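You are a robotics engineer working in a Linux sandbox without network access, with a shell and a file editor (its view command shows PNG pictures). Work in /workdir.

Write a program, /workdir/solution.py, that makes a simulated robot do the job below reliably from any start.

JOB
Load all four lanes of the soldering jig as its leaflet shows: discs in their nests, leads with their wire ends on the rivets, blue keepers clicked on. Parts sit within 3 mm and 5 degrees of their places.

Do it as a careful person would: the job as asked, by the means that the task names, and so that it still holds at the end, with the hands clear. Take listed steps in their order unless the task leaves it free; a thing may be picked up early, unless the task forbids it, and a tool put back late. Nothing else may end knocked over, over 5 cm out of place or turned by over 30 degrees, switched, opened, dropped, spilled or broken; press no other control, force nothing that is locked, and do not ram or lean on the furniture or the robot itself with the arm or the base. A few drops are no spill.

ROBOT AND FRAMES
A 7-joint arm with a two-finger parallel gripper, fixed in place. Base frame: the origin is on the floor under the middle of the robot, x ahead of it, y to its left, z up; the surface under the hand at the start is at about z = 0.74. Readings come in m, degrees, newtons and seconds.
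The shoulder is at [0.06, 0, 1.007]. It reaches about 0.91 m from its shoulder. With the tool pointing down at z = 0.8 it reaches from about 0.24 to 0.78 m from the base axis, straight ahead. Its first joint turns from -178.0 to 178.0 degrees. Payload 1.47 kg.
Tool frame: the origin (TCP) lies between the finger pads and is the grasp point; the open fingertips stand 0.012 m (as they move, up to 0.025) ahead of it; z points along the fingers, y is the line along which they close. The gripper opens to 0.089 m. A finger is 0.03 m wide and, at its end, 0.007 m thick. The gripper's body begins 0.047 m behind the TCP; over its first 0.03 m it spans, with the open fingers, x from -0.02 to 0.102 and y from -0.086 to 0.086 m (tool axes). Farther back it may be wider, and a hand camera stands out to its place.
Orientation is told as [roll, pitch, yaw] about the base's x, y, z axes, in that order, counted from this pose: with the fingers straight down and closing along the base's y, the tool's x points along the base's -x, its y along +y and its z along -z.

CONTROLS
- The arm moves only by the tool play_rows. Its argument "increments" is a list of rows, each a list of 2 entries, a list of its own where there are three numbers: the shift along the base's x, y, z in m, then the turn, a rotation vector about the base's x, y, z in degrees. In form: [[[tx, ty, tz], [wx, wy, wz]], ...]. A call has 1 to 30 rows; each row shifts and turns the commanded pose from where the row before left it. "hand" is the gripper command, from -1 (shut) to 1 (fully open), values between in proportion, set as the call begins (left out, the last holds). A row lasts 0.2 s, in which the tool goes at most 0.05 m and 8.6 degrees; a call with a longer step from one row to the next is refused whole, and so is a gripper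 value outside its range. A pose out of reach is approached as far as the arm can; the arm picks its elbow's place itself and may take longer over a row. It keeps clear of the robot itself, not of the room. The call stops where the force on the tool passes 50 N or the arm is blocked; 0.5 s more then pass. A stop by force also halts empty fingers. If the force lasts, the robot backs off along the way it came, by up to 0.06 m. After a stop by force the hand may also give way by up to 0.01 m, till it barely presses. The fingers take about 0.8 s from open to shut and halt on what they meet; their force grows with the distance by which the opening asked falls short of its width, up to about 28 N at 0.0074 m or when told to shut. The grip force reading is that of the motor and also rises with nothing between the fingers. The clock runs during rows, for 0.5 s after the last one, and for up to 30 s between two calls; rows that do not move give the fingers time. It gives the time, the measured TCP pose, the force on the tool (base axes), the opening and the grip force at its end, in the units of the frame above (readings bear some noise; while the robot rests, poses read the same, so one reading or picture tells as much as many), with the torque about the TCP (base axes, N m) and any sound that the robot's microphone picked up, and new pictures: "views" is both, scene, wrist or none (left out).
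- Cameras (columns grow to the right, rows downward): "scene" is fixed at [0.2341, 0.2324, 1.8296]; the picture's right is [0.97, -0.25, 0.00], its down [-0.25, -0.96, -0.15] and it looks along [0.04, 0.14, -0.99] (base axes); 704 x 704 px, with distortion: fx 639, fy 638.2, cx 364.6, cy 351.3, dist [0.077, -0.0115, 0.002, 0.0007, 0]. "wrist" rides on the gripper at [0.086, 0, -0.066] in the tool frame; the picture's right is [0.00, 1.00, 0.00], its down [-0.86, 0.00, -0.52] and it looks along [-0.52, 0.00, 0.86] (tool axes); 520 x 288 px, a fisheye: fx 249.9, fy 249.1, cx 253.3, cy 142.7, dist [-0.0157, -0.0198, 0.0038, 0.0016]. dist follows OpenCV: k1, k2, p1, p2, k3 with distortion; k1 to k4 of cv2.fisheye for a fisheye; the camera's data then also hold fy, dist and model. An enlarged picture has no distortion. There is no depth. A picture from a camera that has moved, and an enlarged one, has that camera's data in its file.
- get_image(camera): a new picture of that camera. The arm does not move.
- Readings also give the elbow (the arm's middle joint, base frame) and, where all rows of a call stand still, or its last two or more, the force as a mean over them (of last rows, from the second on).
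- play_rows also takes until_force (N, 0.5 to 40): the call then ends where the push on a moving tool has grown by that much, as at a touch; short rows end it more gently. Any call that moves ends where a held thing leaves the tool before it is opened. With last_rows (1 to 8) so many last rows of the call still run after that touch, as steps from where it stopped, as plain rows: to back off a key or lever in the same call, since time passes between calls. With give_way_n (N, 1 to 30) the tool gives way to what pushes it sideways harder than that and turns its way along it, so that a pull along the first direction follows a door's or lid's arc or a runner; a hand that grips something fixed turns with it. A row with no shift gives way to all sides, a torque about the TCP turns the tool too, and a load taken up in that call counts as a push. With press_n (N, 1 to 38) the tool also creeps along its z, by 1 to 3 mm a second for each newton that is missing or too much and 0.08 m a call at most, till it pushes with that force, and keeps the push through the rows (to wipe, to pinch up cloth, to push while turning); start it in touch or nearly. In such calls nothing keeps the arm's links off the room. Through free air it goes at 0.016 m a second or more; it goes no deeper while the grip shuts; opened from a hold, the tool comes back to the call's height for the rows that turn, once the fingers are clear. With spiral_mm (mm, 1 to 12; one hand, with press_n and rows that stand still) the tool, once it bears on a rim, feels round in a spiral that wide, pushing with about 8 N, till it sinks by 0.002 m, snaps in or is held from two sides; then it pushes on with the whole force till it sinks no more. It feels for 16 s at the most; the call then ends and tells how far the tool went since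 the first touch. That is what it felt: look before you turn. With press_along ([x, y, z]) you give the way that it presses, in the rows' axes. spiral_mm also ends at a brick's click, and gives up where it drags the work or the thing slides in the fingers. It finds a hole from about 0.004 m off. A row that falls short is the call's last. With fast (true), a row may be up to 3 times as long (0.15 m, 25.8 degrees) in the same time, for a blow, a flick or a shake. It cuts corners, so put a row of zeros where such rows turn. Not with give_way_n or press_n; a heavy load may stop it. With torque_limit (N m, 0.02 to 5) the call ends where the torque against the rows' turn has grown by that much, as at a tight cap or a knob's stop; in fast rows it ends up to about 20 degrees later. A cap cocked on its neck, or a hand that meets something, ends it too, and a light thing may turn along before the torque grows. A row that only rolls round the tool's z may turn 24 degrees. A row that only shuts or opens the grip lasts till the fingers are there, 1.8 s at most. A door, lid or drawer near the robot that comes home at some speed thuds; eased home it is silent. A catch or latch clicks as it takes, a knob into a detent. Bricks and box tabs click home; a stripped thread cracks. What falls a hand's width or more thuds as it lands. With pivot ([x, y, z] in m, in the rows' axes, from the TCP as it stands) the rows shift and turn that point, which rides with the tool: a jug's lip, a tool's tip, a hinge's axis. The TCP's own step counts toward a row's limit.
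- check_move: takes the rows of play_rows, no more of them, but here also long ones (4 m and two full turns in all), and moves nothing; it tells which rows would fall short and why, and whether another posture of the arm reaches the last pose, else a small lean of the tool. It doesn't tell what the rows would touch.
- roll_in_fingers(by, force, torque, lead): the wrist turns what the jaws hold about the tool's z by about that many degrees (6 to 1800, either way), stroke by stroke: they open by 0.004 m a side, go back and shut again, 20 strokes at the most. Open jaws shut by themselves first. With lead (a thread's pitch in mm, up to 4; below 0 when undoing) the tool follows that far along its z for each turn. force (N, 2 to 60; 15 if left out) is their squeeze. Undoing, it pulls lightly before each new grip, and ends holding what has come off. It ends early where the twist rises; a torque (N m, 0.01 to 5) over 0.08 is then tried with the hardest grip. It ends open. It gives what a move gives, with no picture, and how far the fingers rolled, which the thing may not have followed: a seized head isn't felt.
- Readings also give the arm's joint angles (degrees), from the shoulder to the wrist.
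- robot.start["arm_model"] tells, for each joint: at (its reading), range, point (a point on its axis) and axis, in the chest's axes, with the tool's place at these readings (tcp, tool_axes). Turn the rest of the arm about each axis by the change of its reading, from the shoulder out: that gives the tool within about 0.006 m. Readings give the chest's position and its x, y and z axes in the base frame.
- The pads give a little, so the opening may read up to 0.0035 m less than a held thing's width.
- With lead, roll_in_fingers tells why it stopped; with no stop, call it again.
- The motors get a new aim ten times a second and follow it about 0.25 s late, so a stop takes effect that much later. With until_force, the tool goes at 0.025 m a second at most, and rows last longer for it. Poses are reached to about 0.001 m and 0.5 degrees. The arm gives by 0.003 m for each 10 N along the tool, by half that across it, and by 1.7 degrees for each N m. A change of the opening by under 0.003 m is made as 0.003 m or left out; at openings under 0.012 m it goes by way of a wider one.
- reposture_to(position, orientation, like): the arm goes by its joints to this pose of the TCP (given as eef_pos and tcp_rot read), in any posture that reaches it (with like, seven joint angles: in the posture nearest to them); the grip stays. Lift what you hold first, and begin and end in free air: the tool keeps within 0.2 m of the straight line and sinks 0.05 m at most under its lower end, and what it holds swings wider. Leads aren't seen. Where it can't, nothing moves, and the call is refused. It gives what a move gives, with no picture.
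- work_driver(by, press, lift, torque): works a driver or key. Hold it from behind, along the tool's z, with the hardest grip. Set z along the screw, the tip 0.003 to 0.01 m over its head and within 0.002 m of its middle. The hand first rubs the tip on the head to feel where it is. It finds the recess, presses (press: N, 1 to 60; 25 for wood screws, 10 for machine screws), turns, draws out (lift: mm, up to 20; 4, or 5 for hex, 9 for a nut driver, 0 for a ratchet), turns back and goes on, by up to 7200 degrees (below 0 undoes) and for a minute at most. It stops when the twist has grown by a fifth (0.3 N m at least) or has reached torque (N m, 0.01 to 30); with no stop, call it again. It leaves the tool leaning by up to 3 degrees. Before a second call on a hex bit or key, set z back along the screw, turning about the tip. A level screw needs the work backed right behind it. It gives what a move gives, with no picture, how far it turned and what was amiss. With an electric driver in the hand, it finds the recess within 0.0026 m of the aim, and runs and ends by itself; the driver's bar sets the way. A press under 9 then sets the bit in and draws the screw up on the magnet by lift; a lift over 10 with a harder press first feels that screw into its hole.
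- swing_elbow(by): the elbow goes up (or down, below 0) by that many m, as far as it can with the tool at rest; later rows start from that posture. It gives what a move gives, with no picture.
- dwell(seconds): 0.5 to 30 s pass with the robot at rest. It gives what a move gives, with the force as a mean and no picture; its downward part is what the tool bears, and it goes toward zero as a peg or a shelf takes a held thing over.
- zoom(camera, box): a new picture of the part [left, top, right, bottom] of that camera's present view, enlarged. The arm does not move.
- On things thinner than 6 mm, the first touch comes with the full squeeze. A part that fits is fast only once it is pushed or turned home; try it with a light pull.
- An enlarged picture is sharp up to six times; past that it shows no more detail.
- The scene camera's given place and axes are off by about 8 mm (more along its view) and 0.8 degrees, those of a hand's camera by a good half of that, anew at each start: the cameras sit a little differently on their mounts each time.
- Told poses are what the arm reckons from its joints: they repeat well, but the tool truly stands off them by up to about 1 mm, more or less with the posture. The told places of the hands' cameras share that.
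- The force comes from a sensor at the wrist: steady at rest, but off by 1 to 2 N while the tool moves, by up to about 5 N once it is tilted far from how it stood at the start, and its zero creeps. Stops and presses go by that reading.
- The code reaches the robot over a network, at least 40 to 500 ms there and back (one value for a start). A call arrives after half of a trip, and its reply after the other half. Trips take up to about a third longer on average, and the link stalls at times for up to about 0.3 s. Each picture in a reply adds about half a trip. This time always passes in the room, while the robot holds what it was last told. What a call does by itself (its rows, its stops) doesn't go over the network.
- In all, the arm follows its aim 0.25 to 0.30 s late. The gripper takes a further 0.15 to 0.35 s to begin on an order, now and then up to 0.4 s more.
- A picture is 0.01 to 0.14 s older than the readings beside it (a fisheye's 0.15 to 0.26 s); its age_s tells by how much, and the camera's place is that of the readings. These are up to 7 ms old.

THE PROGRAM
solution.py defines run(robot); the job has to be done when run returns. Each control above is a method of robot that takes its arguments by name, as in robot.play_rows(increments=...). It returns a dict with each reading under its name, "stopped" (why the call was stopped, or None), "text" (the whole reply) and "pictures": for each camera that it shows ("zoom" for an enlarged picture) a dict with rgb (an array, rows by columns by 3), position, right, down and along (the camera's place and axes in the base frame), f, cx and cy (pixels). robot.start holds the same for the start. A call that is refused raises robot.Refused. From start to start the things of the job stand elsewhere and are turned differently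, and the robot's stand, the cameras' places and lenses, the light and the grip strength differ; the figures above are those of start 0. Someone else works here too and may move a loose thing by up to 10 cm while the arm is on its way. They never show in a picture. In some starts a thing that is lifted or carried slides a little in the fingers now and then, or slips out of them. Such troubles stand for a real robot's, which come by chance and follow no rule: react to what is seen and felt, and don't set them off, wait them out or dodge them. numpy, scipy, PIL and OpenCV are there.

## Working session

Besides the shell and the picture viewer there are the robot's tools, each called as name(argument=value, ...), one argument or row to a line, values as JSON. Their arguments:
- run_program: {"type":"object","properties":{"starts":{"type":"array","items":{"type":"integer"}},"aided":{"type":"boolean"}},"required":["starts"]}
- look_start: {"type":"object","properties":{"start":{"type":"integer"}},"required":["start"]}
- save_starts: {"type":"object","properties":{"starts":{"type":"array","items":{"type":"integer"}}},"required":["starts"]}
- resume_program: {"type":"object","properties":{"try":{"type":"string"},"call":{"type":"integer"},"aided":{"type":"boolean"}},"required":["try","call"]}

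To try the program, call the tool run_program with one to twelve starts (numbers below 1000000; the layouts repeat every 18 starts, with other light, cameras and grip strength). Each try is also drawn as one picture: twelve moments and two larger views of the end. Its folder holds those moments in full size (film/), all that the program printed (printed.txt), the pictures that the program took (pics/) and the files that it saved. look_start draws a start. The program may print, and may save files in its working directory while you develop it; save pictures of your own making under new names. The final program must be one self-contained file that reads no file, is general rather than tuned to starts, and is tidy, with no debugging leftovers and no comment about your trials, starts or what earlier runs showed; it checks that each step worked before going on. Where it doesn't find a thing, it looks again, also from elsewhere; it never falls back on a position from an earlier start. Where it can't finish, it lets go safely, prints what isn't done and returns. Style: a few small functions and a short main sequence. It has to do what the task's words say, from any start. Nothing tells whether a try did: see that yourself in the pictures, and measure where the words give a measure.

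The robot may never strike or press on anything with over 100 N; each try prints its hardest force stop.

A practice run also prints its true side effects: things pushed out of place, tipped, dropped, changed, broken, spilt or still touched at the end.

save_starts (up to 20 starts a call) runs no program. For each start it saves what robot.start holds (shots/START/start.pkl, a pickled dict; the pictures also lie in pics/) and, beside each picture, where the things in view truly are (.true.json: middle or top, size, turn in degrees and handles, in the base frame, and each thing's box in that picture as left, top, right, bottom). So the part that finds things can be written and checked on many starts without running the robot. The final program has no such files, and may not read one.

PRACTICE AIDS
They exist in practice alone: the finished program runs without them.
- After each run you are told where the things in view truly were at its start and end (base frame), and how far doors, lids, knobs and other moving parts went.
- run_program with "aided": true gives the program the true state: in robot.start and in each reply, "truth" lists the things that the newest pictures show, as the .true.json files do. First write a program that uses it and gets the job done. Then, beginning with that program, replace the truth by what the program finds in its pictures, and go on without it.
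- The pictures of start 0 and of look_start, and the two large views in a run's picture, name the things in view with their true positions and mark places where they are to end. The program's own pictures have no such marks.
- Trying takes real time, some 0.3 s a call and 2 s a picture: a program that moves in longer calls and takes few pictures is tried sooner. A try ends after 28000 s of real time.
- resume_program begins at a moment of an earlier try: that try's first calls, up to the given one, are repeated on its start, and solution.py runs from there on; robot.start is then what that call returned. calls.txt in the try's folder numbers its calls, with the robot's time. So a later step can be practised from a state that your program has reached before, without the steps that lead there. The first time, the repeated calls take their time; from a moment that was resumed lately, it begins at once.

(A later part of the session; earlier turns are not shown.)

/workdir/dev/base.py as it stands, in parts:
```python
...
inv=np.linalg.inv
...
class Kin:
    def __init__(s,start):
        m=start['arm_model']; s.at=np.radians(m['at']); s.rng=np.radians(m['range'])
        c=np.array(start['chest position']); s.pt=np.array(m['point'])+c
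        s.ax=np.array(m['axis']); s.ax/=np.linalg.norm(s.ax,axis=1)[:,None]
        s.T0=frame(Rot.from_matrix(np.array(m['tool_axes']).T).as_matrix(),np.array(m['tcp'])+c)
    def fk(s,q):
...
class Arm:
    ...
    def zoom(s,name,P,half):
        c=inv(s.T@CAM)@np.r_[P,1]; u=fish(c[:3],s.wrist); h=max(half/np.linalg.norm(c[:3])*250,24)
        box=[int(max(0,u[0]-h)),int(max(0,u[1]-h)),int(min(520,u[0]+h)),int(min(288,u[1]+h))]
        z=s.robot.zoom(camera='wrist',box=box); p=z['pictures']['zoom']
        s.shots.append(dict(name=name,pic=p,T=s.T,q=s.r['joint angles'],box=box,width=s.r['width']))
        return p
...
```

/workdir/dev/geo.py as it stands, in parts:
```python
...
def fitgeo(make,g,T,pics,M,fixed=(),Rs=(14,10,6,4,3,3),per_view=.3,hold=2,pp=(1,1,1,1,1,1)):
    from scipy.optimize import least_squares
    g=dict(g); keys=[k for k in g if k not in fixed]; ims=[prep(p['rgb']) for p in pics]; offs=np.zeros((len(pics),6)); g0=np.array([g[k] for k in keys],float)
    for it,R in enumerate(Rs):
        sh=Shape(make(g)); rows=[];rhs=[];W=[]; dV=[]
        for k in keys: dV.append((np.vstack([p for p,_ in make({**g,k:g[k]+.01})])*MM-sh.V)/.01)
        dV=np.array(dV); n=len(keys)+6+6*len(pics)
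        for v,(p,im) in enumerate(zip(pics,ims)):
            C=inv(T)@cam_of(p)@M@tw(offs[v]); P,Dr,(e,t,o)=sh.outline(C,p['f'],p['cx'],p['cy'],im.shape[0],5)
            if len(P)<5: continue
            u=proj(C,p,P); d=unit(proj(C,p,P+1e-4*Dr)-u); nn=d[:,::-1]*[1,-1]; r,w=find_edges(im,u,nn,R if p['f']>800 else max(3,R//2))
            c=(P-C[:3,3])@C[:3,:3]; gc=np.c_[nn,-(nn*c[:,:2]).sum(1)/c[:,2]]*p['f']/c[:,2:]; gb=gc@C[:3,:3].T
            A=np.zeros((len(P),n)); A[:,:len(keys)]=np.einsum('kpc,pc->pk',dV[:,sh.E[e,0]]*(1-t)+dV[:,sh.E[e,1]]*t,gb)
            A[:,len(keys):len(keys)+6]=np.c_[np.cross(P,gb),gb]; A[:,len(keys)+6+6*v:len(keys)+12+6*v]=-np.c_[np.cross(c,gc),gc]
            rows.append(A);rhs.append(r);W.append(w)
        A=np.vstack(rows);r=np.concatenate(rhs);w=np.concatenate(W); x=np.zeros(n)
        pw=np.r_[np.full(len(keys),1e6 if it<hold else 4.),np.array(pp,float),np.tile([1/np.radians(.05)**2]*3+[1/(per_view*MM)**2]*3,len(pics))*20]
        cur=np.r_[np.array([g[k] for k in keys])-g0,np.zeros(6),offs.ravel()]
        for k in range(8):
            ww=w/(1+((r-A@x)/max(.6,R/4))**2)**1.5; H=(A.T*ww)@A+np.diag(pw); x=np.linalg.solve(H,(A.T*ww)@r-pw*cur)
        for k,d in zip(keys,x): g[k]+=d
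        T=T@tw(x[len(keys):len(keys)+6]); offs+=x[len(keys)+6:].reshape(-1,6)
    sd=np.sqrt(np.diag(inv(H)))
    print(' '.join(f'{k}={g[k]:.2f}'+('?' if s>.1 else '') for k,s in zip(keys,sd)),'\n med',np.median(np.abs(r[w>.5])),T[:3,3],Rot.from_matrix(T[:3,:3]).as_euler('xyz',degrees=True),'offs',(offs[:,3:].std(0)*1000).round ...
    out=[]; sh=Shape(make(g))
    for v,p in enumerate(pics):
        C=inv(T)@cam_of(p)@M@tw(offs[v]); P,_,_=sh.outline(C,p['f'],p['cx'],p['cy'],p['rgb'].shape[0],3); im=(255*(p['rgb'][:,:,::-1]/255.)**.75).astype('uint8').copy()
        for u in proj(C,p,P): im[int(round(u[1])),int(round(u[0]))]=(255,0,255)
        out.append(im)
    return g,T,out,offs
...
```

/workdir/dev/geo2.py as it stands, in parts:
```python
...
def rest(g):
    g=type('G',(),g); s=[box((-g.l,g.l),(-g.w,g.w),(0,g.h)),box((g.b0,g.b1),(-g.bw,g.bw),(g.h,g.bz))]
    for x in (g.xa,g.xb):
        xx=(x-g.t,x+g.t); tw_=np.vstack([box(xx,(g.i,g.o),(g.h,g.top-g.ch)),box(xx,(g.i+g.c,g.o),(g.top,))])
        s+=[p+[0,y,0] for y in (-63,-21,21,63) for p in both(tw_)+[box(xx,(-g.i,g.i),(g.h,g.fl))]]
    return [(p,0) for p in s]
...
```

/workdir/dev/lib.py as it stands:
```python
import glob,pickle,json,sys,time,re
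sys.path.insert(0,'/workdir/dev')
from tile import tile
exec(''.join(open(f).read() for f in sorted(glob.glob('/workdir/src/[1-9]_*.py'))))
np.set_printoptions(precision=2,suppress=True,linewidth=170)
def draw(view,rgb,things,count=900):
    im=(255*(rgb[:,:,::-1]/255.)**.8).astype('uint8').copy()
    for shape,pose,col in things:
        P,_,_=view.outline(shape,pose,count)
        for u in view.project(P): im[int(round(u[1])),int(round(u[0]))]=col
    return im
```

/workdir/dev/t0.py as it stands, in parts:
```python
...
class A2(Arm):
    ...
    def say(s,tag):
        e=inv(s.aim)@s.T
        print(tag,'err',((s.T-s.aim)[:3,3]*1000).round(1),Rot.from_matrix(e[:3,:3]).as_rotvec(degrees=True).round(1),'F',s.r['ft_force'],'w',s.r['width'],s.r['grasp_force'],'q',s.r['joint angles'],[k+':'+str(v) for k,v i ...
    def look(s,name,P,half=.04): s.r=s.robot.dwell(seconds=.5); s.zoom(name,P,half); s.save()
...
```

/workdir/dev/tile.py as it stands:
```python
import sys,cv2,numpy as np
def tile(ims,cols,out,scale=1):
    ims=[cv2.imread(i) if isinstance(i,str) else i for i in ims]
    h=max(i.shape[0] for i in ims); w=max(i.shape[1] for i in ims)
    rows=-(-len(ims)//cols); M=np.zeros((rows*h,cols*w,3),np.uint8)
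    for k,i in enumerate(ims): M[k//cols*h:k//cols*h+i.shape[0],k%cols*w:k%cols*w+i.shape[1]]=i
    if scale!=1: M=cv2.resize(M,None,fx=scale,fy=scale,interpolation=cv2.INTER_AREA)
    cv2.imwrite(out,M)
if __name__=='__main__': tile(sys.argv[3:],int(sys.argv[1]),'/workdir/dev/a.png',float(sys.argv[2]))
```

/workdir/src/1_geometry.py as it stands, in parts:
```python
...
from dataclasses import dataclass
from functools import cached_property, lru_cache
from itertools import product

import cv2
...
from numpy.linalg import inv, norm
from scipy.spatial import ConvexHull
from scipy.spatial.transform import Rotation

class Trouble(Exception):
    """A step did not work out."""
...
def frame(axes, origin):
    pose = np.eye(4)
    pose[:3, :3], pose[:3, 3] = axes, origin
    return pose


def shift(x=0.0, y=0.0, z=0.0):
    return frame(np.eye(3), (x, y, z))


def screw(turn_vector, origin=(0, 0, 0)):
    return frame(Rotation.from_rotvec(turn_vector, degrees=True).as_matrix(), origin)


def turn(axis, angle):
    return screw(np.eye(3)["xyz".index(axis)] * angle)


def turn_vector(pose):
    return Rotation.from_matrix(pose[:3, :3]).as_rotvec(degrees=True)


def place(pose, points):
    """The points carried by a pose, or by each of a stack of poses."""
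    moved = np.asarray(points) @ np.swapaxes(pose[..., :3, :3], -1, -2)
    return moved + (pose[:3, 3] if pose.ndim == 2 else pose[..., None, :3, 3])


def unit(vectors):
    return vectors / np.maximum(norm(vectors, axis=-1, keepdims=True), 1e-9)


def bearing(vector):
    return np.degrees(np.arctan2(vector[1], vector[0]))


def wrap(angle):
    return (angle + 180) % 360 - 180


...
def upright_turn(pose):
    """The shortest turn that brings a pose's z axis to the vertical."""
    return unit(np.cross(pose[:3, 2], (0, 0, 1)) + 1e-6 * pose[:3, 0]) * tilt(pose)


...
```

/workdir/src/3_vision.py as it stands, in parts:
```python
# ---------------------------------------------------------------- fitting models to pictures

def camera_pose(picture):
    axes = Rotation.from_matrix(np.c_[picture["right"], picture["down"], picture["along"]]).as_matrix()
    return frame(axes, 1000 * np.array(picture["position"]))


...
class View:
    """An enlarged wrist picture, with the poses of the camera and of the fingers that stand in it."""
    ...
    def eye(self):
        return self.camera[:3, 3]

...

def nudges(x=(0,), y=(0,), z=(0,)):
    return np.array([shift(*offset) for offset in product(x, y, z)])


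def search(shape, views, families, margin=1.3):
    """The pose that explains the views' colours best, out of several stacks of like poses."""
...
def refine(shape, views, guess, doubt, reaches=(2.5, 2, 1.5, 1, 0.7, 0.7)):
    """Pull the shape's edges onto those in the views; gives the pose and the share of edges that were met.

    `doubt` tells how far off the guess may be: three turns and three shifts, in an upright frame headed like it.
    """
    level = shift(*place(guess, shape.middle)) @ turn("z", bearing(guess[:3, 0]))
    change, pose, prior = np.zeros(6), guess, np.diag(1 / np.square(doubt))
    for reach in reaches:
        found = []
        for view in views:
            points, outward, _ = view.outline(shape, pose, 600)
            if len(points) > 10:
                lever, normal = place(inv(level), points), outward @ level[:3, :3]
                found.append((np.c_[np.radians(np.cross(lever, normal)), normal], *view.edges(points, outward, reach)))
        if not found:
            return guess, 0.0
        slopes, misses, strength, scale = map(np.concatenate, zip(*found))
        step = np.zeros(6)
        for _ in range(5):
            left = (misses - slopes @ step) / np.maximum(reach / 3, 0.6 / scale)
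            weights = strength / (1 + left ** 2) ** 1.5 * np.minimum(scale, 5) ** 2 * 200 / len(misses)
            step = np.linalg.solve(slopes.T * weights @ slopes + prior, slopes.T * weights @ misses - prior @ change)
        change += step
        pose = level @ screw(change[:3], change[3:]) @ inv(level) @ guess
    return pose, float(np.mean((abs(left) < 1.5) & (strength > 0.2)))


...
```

```bash
cd /workdir; ls runs/010_start0/pics; cat runs/010_start0/calls.txt | cut -c1-200; cat runs/010_start0/printed.txt | cut -c1-300 | head -30; df -h /workdir | tail -1; free -g | head -2; python3 -c "
import pickle
s=pickle.load(open('runs/010_start0/shots.pkl','rb')); print({k:v for k,v in s[0]['pic'].items() if k!='rgb'})"
```

```text
000_scene.json
000_scene.png
000_wrist.json
000_wrist.png
005_zoom.json
005_zoom.png
006_zoom.json
006_zoom.png
007_wrist.json
007_wrist.png
1 1.1 s play_rows
2 4.3 s reposture_to
3 5.4 s dwell
4 5.5 s zoom
5 5.6 s zoom
6 5.8 s get_image
529.9 497.2 363.8 [61.8, -46.0, -0.4, 131.6, -0.5, 63.6, 0.4] 5.4
/dev/vda        252G  1.8G   80G   3% /
               total        used        free      shared  buff/cache   available
Mem:               3           0           3           0           0           3
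{'position': array([0.25  , 0.3441, 1.2806]), 'right': array([ 0.8764, -0.4815, -0.0015]), 'down': array([-0.4815, -0.8764,  0.0037]), 'along': array([-0.0031, -0.0025, -1.    ]), 'f': 529.9, 'cx': 497.2, 'cy': 363.8, 'age_s': 0.174}
```

```bash
cd /workdir; cat > dev/v2.py <<'E'
exec(open('/workdir/dev/lib.py').read())
M=np.load('/workdir/dev/M4.npy'); print(M)
for r in ('005','006','008','009'):
    S=pickle.load(open(f'/workdir/runs/{r}_start4/shots.pkl','rb'))
    print(r,[(s['name'],s['box'],s['width']) for s in S])
E
python3 dev/v2.py | cut -c1-900; sed -n 1,25p dev/grip_view.py
```

```text
[[ 1. -0. -0.  0.]
 [ 0.  1.  0.  0.]
 [ 0. -0.  1. -0.]
 [ 0.  0.  0.  1.]]
import sys; sys.path.insert(0,'/workdir/dev')
from geo import *
from tile import tile
S=pickle.load(open('runs/006_start4/shots.pkl','rb')); print([s['name'] for s in S])
def rect(s,axis,lo,hi,k,other=0):
    p=s['pic']; C=cam_of(p); a=np.arange(lo[0],hi[0],1/k); z=np.arange(lo[1],hi[1],1/k); A,Z=np.meshgrid(a,z)
    P=np.full(A.shape+(3,),float(other)); P[...,axis]=A; P[...,2]=Z; u=proj(C,p,place(s['T'],P.reshape(-1,3)*MM)).reshape(A.shape+(2,)).astype(np.float32)
    im=cv2.remap(p['rgb'][:,:,::-1],u[...,0],u[...,1],1); im=(255*(im/255.)**.55).astype('uint8').copy(); st=10 if k>4 else 50
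    for v in range(-300,300,st):
        x=int((v-lo[0])*k); y=int((v-lo[1])*k); im[::3,x:x+1]=(0,0,255) if x>=0 else im[::3,x:x+1]; 
        if y>=0: im[y:y+1,::3]=(0,0,255)
        cv2.putText(im,str(v),(x,10),0,.35,(255,0,0)); cv2.putText(im,str(v),(0,y),0,.35,(255,0,0))
    return im
d={s['name']:s for s in S}
tile([rect(d['side'],0,(-130,-290),(130,50),2),rect(d['flat'],1,(-130,-290),(130,50),2),rect(d['flatz'],1,(-55,-80),(55,45),5,15)],3,'dev/a.png')
tile([s['pic']['rgb'][:,:,::-1] for s in S if s['name']=='rest'],3,'dev/b.png')Traceback (most recent call last):
  File "/workdir/dev/v2.py", line 5, in <module>
    print(r,[(s['name'],s['box'],s['width']) for s in S])
                        ~^^^^^^^
KeyError: 'box'
```

```bash
cd /workdir; python3 - <<'E'
s=open('src/1_geometry.py').read()
s=s.replace("from functools import cached_property, lru_cache\nfrom itertools import product\n","from functools import cached_property, lru_cache, reduce\nfrom itertools import accumulate, product\n")
s=s.replace("from scipy.spatial import ConvexHull\n","from scipy.optimize import least_squares\nfrom scipy.spatial import ConvexHull\n")
s=s.replace('''def turn_vector(pose):''','''def shifts(direction, lengths):
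    return np.array([shift(*np.multiply(direction, length)) for length in lengths])


def turns(axis, angles):
    return np.array([turn(axis, angle) for angle in angles])


def nudges(x=(0,), y=(0,), z=(0,)):
    return np.array([shift(*offset) for offset in product(x, y, z)])


def combine(*stacks):
    """All products of one pose out of each stack."""
    return reduce(lambda left, right: (left.reshape(-1, 1, 4, 4) @ right).reshape(-1, 4, 4), stacks)


def turn_vector(pose):''')
open('src/1_geometry.py','w').write(s)
s=open('src/3_vision.py').read()
s=s.replace('''def nudges(x=(0,), y=(0,), z=(0,)):
    return np.array([shift(*offset) for offset in product(x, y, z)])


''','')
s=s.replace('turn("z", bearing(guess[:3, 0]))','turn("z", bearing(guess[:3, 1]) - 90)')
open('src/3_vision.py','w').write(s)
E
cat > src/4_arm.py <<'E'
# ---------------------------------------------------------------- the arm

DOWN = turn("x", 180)  # the tool pointing down, its camera towards +x
FULL_OPENING = 89


class Chain:
    """The arm's joints."""

    def __init__(self, start):
        model = start["arm_model"]
        chest = frame(np.transpose(start["chest axes"]), 1000 * np.array(start["chest position"]))
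        self.zero, self.limits = np.array(model["at"]), np.array(model["range"], float)
        self.limits[3:] = (15, 138), (-75, 75), self.limits[5], (-168, 168)
        self.points = place(chest, 1000 * np.array(model["point"]))
        self.axes = unit(model["axis"] @ chest[:3, :3].T)
        axes = Rotation.from_matrix(np.transpose(model["tool_axes"])).as_matrix()
        self.tool = chest @ frame(axes, 1000 * np.array(model["tcp"]))
        self.foot = shift(*self.points[0, :2])

    def forward(self, joints):
        """The tool's pose, and how it shifts and turns with each degree of each joint."""
        spins = Rotation.from_rotvec(self.axes * (joints - self.zero)[:, None], degrees=True).as_matrix()
        links = np.array(list(accumulate((frame(s, p - s @ p) for s, p in zip(spins, self.points)), np.matmul)))
        tool, axes = links[-1] @ self.tool, np.einsum("jab,jb->ja", links[:, :3, :3], self.axes)
        levers = tool[:3, 3] - place(links, self.points[:, None])[:, 0]
        return tool, np.c_[np.radians(np.cross(axes, levers)), axes].T

    def solve(self, pose):
        """Comfortable joint angles for a pose, with the elbow up; None if there are none."""
        azimuth, *_, twist = self.polar(pose)
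        joints, weights = np.array([azimuth, 15, 0, 85, 0, 60, -twist]), np.repeat([1, 5], 3)
        for _ in range(25):
            tool, slopes = self.forward(joints)
            miss = weights * np.r_[(pose - tool)[:3, 3], turn_vector(pose @ inv(tool))]
            if norm(miss) < 0.5:
                return joints if (np.clip(joints, *self.limits.T) == joints).all() else None
            slopes = weights[:, None] * slopes * (1, 1, 0, 1, 1, 1, 1)
            step = slopes.T @ np.linalg.solve(slopes @ slopes.T + 0.02 * np.eye(6), miss)
            joints = joints + step * min(1, 25 / abs(step).max())
        return None

    def polar(self, pose, near_twist=0):
        """A pose as azimuth, radius, height, two angles of lean, and twist about the tool's axis."""
        position = pose[:3, 3] - self.foot[:3, 3]
        turned = turn("z", -bearing(position)) @ pose @ DOWN
        lean = -upright_turn(turned)
        twist = near_twist + wrap(bearing((screw(-lean) @ turned)[:3, 0]) - near_twist)
        return np.array([bearing(position), norm(position[:2]), position[2], *lean[:2], twist])

    def unpolar(self, values):
        azimuth, radius, height, *lean, twist = values
        return self.foot @ turn("z", azimuth) @ screw((*lean, 0), (radius, 0, height)) @ turn("z", twist) @ DOWN


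class Arm:
    """The robot with its gripper and wrist camera; `load` is the part in the fingers, and `hold` its pose there."""

    def __init__(self, robot):
        self.robot, self.reading, self.chain = robot, robot.start, Chain(robot.start)
        self.aim, self.load, self.hold, self.heard = self.pose, None, None, ""
        self.lens = robot.start["pictures"]["wrist"]
        self.mount = self.told_mount = inv(self.pose) @ camera_pose(self.lens)

    @property
    def pose(self):
        axes = Rotation.from_euler("xyz", self.reading["tcp_rot"], degrees=True).as_matrix()
        return frame(axes, 1000 * np.array(self.reading["eef_pos"])) @ turn("y", 180)

    @property
    def opening(self):
        return 1000 * self.reading["width"]

    def play(self, rows, **options):
        """Run rows; tells whether they all ran."""
        for first in range(0, len(rows), 30):
            self.reading = self.robot.play_rows(increments=rows[first:first + 30], **options)
            self.heard += str(self.reading.get("heard", ""))
            if self.reading["stopped"]:
                self.aim = self.pose
                return False
        return True

    def wait(self, count=1, **options):
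        return self.play([[[0, 0, 0], [0, 0, 0]]] * count, **options)

    def follow(self, poses, step=45, **options):
        """Go straight from pose to pose, `step` at most in a row; a repeated pose is a short rest."""
        self.aim = screw(turn_vector(self.pose @ inv(self.aim)) / 2) @ frame(self.aim[:3, :3], (0, 0, 0)) \
            if False else self.aim
        rows = []
        for pose in poses:
            way, spin = (pose - self.aim)[:3, 3], turn_vector(pose @ inv(self.aim))
            count = int(max(norm(way) / step, norm(spin) / 8)) + 1
            rows += [[(way / count / 1000).tolist(), (spin / count).tolist()]] * count
            self.aim = pose
        finished = self.play(rows, **options)
        self.aim = between(self.aim, self.pose, 0.5)
        return finished

    def go(self, poses, **options):
        if not self.follow(poses, **options):
            raise Trouble(f"the arm was stopped ({self.reading['stopped']})")

    def grip(self, opening):
        self.wait(hand=float(np.clip(2 * opening / FULL_OPENING - 1, -1, 1)))

    def reposture(self, pose):
        joints = self.chain.solve(pose)
        angles = Rotation.from_matrix((pose @ turn("y", 180))[:3, :3]).as_euler("xyz", degrees=True)
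        self.reading = self.robot.reposture_to(position=(pose[:3, 3] / 1000).tolist(), orientation=angles.tolist(),
                                               like=joints.tolist())
        self.aim = self.pose

    def facing(self, target, axes, distance, below=0):
        """The pose with these axes in which the camera sees the target so far away, so many degrees below its axis."""
        sight = place(self.mount @ turn("x", -below), (0, 0, distance))
        return shift(*target) @ axes @ shift(*-sight)

    def look(self, points):
        """An enlarged picture that takes in the points, as far as the camera can."""
        local, size = place(inv(self.pose @ self.mount), points), np.array(self.lens["rgb"].shape[1::-1])
        angles = np.arctan2(norm(local[:, :2], axis=1), local[:, 2])[:, None]
        pixels = np.clip(self.lens["f"] * angles * unit(local[:, :2]) + (self.lens["cx"], self.lens["cy"]), 0, size)
        side = int(np.clip(np.ptp(pixels, axis=0).max(), 90, size[1]))
        left, top = np.clip((pixels.min(0) + pixels.max(0) - side) / 2, 0, size - side).astype(int).tolist()
        picture = self.robot.zoom(camera="wrist", box=[left, top, left + side, top + side])["pictures"]["zoom"]
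        return View(picture, camera_pose(picture) @ inv(self.told_mount), self.mount, self.opening)
E
python3 - <<'E'
s=open('/workdir/src/4_arm.py').read()
s=s.replace('''        self.aim = screw(turn_vector(self.pose @ inv(self.aim)) / 2) @ frame(self.aim[:3, :3], (0, 0, 0)) \\
            if False else self.aim
''','')
open('/workdir/src/4_arm.py','w').write(s)
s=open('/workdir/src/1_geometry.py').read()
s=s.replace('''def place(pose, points):''','''def between(start, end, share):
    change = inv(start) @ end
    return start @ screw(share * turn_vector(change), share * change[:3, 3])


def place(pose, points):''')
open('/workdir/src/1_geometry.py','w').write(s)
E
cat > dev/k1.py <<'E'
exec(open('/workdir/dev/lib.py').read())
s=pickle.load(open('/workdir/shots/0/start.pkl','rb'))
class R: start=s
a=Arm(R); c=a.chain
print(a.pose,a.mount,c.solve(a.pose),s['joint angles'],c.polar(a.pose))
t=time.time()
for lean in (0,15,27,40,62):
    for tw in (0,90,160):
        print(lean,tw,[r for r in range(150,950,10) if c.solve(c.unpolar([30,r,765,0,-lean,tw])) is not None].__getitem__(slice(None,None,1))[::1][0:1],[r for r in range(950,150,-10) if c.solve(c.unpolar([30,r,765,0,-lean,tw])) is not None][:1])
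print(time.time()-t)
for r in (250,300,350,450,600):
    P=c.unpolar([30,r,740,0,0,0])
    T=a.facing(P[:3,3],turn('z',30)@turn('y',-31)@DOWN,550,0); print(r,c.polar(T),c.solve(T),(T@a.mount)[:3,2:].T)
E
python3 dev/k1.py
```

```text
[[  -1.     0.    -0.   278.3]
 [   0.     1.    -0.   366. ]
 [   0.    -0.    -1.  1038.8]
 [   0.     0.     0.     1. ]] [[  0.    -0.86  -0.52  86.73]
 [  1.    -0.     0.     0.08]
 [ -0.    -0.52   0.86 -66.3 ]
 [  0.     0.     0.     1.  ]] [  59.07  -10.1     0.    115.93    0.13   74.36 -120.75] [58.9, -10.1, 0.2, 116.0, 0.2, 74.3, -120.7] [  59.15  426.09 1038.8     0.12    0.19  120.65]
0 0 [430] [720]
0 90 [430] [720]
0 160 [430] [720]
15 0 [490] [780]
15 90 [490] [780]
15 160 [490] [780]
27 0 [530] [820]
27 90 [530] [820]
27 160 [530] [820]
40 0 [560] [850]
40 90 [560] [850]
40 160 [560] [850]
62 0 [550] [870]
62 90 [550] [870]
62 160 [550] [870]
6.1067235469818115
250 [  30.31  210.49 1188.5    -0.17  -31.     -0.31] [ 30.76 -71.72   0.   137.32  -0.4   83.4    0.71] [[  -0.     -0.     -1.  ]
 [ 276.36  126.47 1290.  ]]
300 [  30.25  260.49 1188.5    -0.14  -31.     -0.25] [ 30.46 -62.92   0.   136.04  -0.25  75.87   0.47] [[  -0.     -0.     -1.  ]
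 [ 319.66  151.47 1290.  ]]
350 [  30.21  310.49 1188.5    -0.12  -31.     -0.21] [ 30.33 -53.64   0.   133.28  -0.19  69.36   0.36] [[  -0.     -0.     -1.  ]
 [ 362.97  176.47 1290.  ]]
450 [  30.16  410.49 1188.5    -0.09  -31.     -0.16] [ 30.21 -34.59   0.   123.7   -0.13  59.89   0.26] [[  -0.     -0.     -1.  ]
 [ 449.57  226.47 1290.  ]]
600 [  30.12  560.49 1188.5    -0.06  -31.     -0.12] [30.14 -5.99  0.   99.41 -0.09 55.58  0.18] [[  -0.     -0.     -1.  ]
 [ 579.47  301.47 1290.  ]]
```

```bash
cd /workdir; cat > dev/k2.py <<'E'
exec(open('/workdir/dev/lib.py').read())
s=pickle.load(open('/workdir/shots/0/start.pkl','rb'))
class R: start=s
a=Arm(R); c=a.chain; print(c.limits)
c.limits[:]=(-400,400)
for lean in (0,27,62):
  for r in (220,260,300,350,420,500,600,700): print(lean,r,c.solve(c.unpolar([30,r,765,0,-lean,0])))
E
python3 dev/k2.py
```

```text
[[-175.  175.]
 [-116.  118.]
 [-175.  175.]
 [  15.  138.]
 [ -75.   75.]
 [ -95.  178.]
 [-168.  168.]]
0 220 [ 30.   -21.43   0.   179.04  -0.01  22.39   0.02]
0 260 [ 30.   -12.09   0.   171.31  -0.01  20.78   0.02]
0 300 [ 29.99  -4.71   0.   163.6   -0.01  21.1    0.02]
0 350 [ 29.99   3.16   0.   153.8   -0.01  23.03   0.02]
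0 420 [ 29.99  13.17   0.   139.54  -0.01  27.28   0.01]
0 500 [ 29.99  24.26   0.   121.77  -0.01  33.97   0.01]
0 600 [29.99 39.56  0.   95.49 -0.   44.95  0.01]
0 700 [29.99 62.02  0.   54.95 -0.   63.02  0.01]
27 220 [ 30.06  -1.65   0.   195.03   0.08 -40.33  -0.01]
27 260 [ 30.02  -0.28   0.   188.28   0.04 -35.01  -0.  ]
27 300 [ 30.01   2.61   0.   181.23   0.03 -30.84  -0.01]
27 350 [ 30.01   6.88   0.   172.2    0.03 -26.09  -0.01]
27 420 [ 30.01  13.44   0.   159.17   0.04 -19.61  -0.02]
27 500 [ 30.01  21.39   0.   143.44   0.06 -11.83  -0.04]
27 600 [ 29.98  32.56   0.   121.8   -0.07  -1.37   0.07]
27 700 [29.99 46.17  0.   95.71 -0.02 11.12  0.03]
62 220 [  30.     91.51    0.    169.02    0.03 -142.54    0.02]
62 260 [  30.     79.27    0.    169.5     0.02 -130.78    0.02]
62 300 [  30.     68.49    0.    168.52    0.02 -119.02    0.01]
62 350 [  30.     58.66    0.    165.14    0.02 -105.8     0.01]
62 420 [ 30.    50.62   0.   157.55   0.02 -90.18   0.  ]
62 500 [ 30.    47.73   0.   145.96   0.01 -75.7    0.  ]
62 600 [ 30.    50.28   0.   128.04   0.01 -60.33  -0.  ]
62 700 [ 30.    57.42   0.   106.16   0.02 -45.59  -0.01]
```

```bash
cd /workdir; python3 - <<'E'
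s=open('/workdir/src/4_arm.py').read()
s=s.replace("self.limits[3:] = (15, 138), (-75, 75), self.limits[5], (-168, 168)","self.limits[[3, 4, 6]] = (42, 176), (-90, 90), (-168, 168)")
s=s.replace("slopes = weights[:, None] * slopes * (1, 1, 0, 1, 1, 1, 1)","slopes = weights[:, None] * slopes")
open('/workdir/src/4_arm.py','w').write(s)
E
cat > dev/k2.py <<'E'
exec(open('/workdir/dev/lib.py').read())
s=pickle.load(open('/workdir/shots/0/start.pkl','rb'))
class R: start=s
a=Arm(R); c=a.chain
for lean in (0,15,27,40,62):
    ok=[r for r in range(150,950,5) if c.solve(c.unpolar([30,r,755,0,-lean,0])) is not None]; print(lean,ok[0],ok[-1],len(ok)*5-5-ok[-1]+ok[0])
c.limits[:]=(-400,400)
for lx,ly in ((17,-21),(27,0),(0,27),(10,-60),(25,-55)):
  for r in (300,420,500,600,700): print(lx,ly,r,c.solve(c.unpolar([30,r,785,lx,ly,30])))
for r in (710,720,725,730,735): print(r,c.solve(c.unpolar([30,r,755,0,0,0])))
E
python3 dev/k2.py
```

```text
0 240 715 0
15 295 775 0
27 325 815 0
40 335 845 0
62 405 860 0
17 -21 300 [  75.71  -19.1   -46.9   171.09   68.69    3.82 -100.11]
17 -21 420 [  32.88    7.     -2.91  147.08   76.24   17.44 -102.27]
17 -21 500 [ 17.4   17.77  12.13 133.58  59.76  15.7  -87.97]
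17 -21 600 [ 14.33  31.43  14.61 114.37  36.02  18.31 -67.19]
17 -21 700 [ 19.3   46.61   9.71  87.81  24.62  28.39 -55.16]
27 0 300 [ 25.87  -3.49  -9.65 156.93  41.04  41.13 -78.52]
27 0 420 [ 20.25  14.27  -0.66 133.9   39.76  44.52 -72.29]
27 0 500 [ 17.62  25.54   3.31 116.88  34.94  48.   -65.42]
27 0 600 [ 17.34  41.29   5.31  91.04  28.5   55.58 -56.47]
27 0 700 [ 19.29  65.72   5.64  47.88  22.72  71.97 -46.35]
0 27 300 [ 30.     8.83  -0.01 139.16  -0.    59.   -30.  ]
0 27 420 [ 30.    26.87  -0.01 111.63   0.    68.49 -30.  ]
0 27 500 [ 29.99  40.31  -0.    88.97  -0.    77.71 -30.  ]
0 27 600 [ 29.99  70.12   0.01  35.53  -0.01 101.33 -30.  ]
0 27 700 None
10 -60 300 [  48.52   67.25  -23.52  171.2   -12.26 -118.77   -7.65]
10 -60 420 [ 61.6   55.88 -38.57 157.98 -16.07 -92.24   5.85]
10 -60 500 [ 24.63  42.08  -3.19 147.66 -17.   -70.72 -21.43]
10 -60 600 [ -4.17  51.26  31.75 130.82  -7.57 -51.95 -47.96]
10 -60 700 [ -1.01  60.22  35.57 108.73  -2.11 -38.29 -55.12]
25 -55 300 [  89.72  -69.77 -133.6   183.68  -18.45  -36.68 -105.76]
25 -55 420 [  46.44   11.37  -28.79  156.91  136.13   53.86 -170.57]
25 -55 500 [  24.3    19.06   -3.78  141.4   136.5    45.76 -169.1 ]
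25 -55 600 [  10.87   31.79   13.41  119.79  133.44   33.29 -167.68]
25 -55 700 [ -23.58   78.19   68.35  105.79   26.52  -22.34 -104.88]
710 [29.99 66.75  0.   47.93 -0.01 65.3   0.01]
720 [29.99 72.5   0.01 37.31 -0.01 70.17  0.01]
725 [29.99 78.2   0.01 26.79 -0.01 74.97  0.01]
730 None
735 None
```

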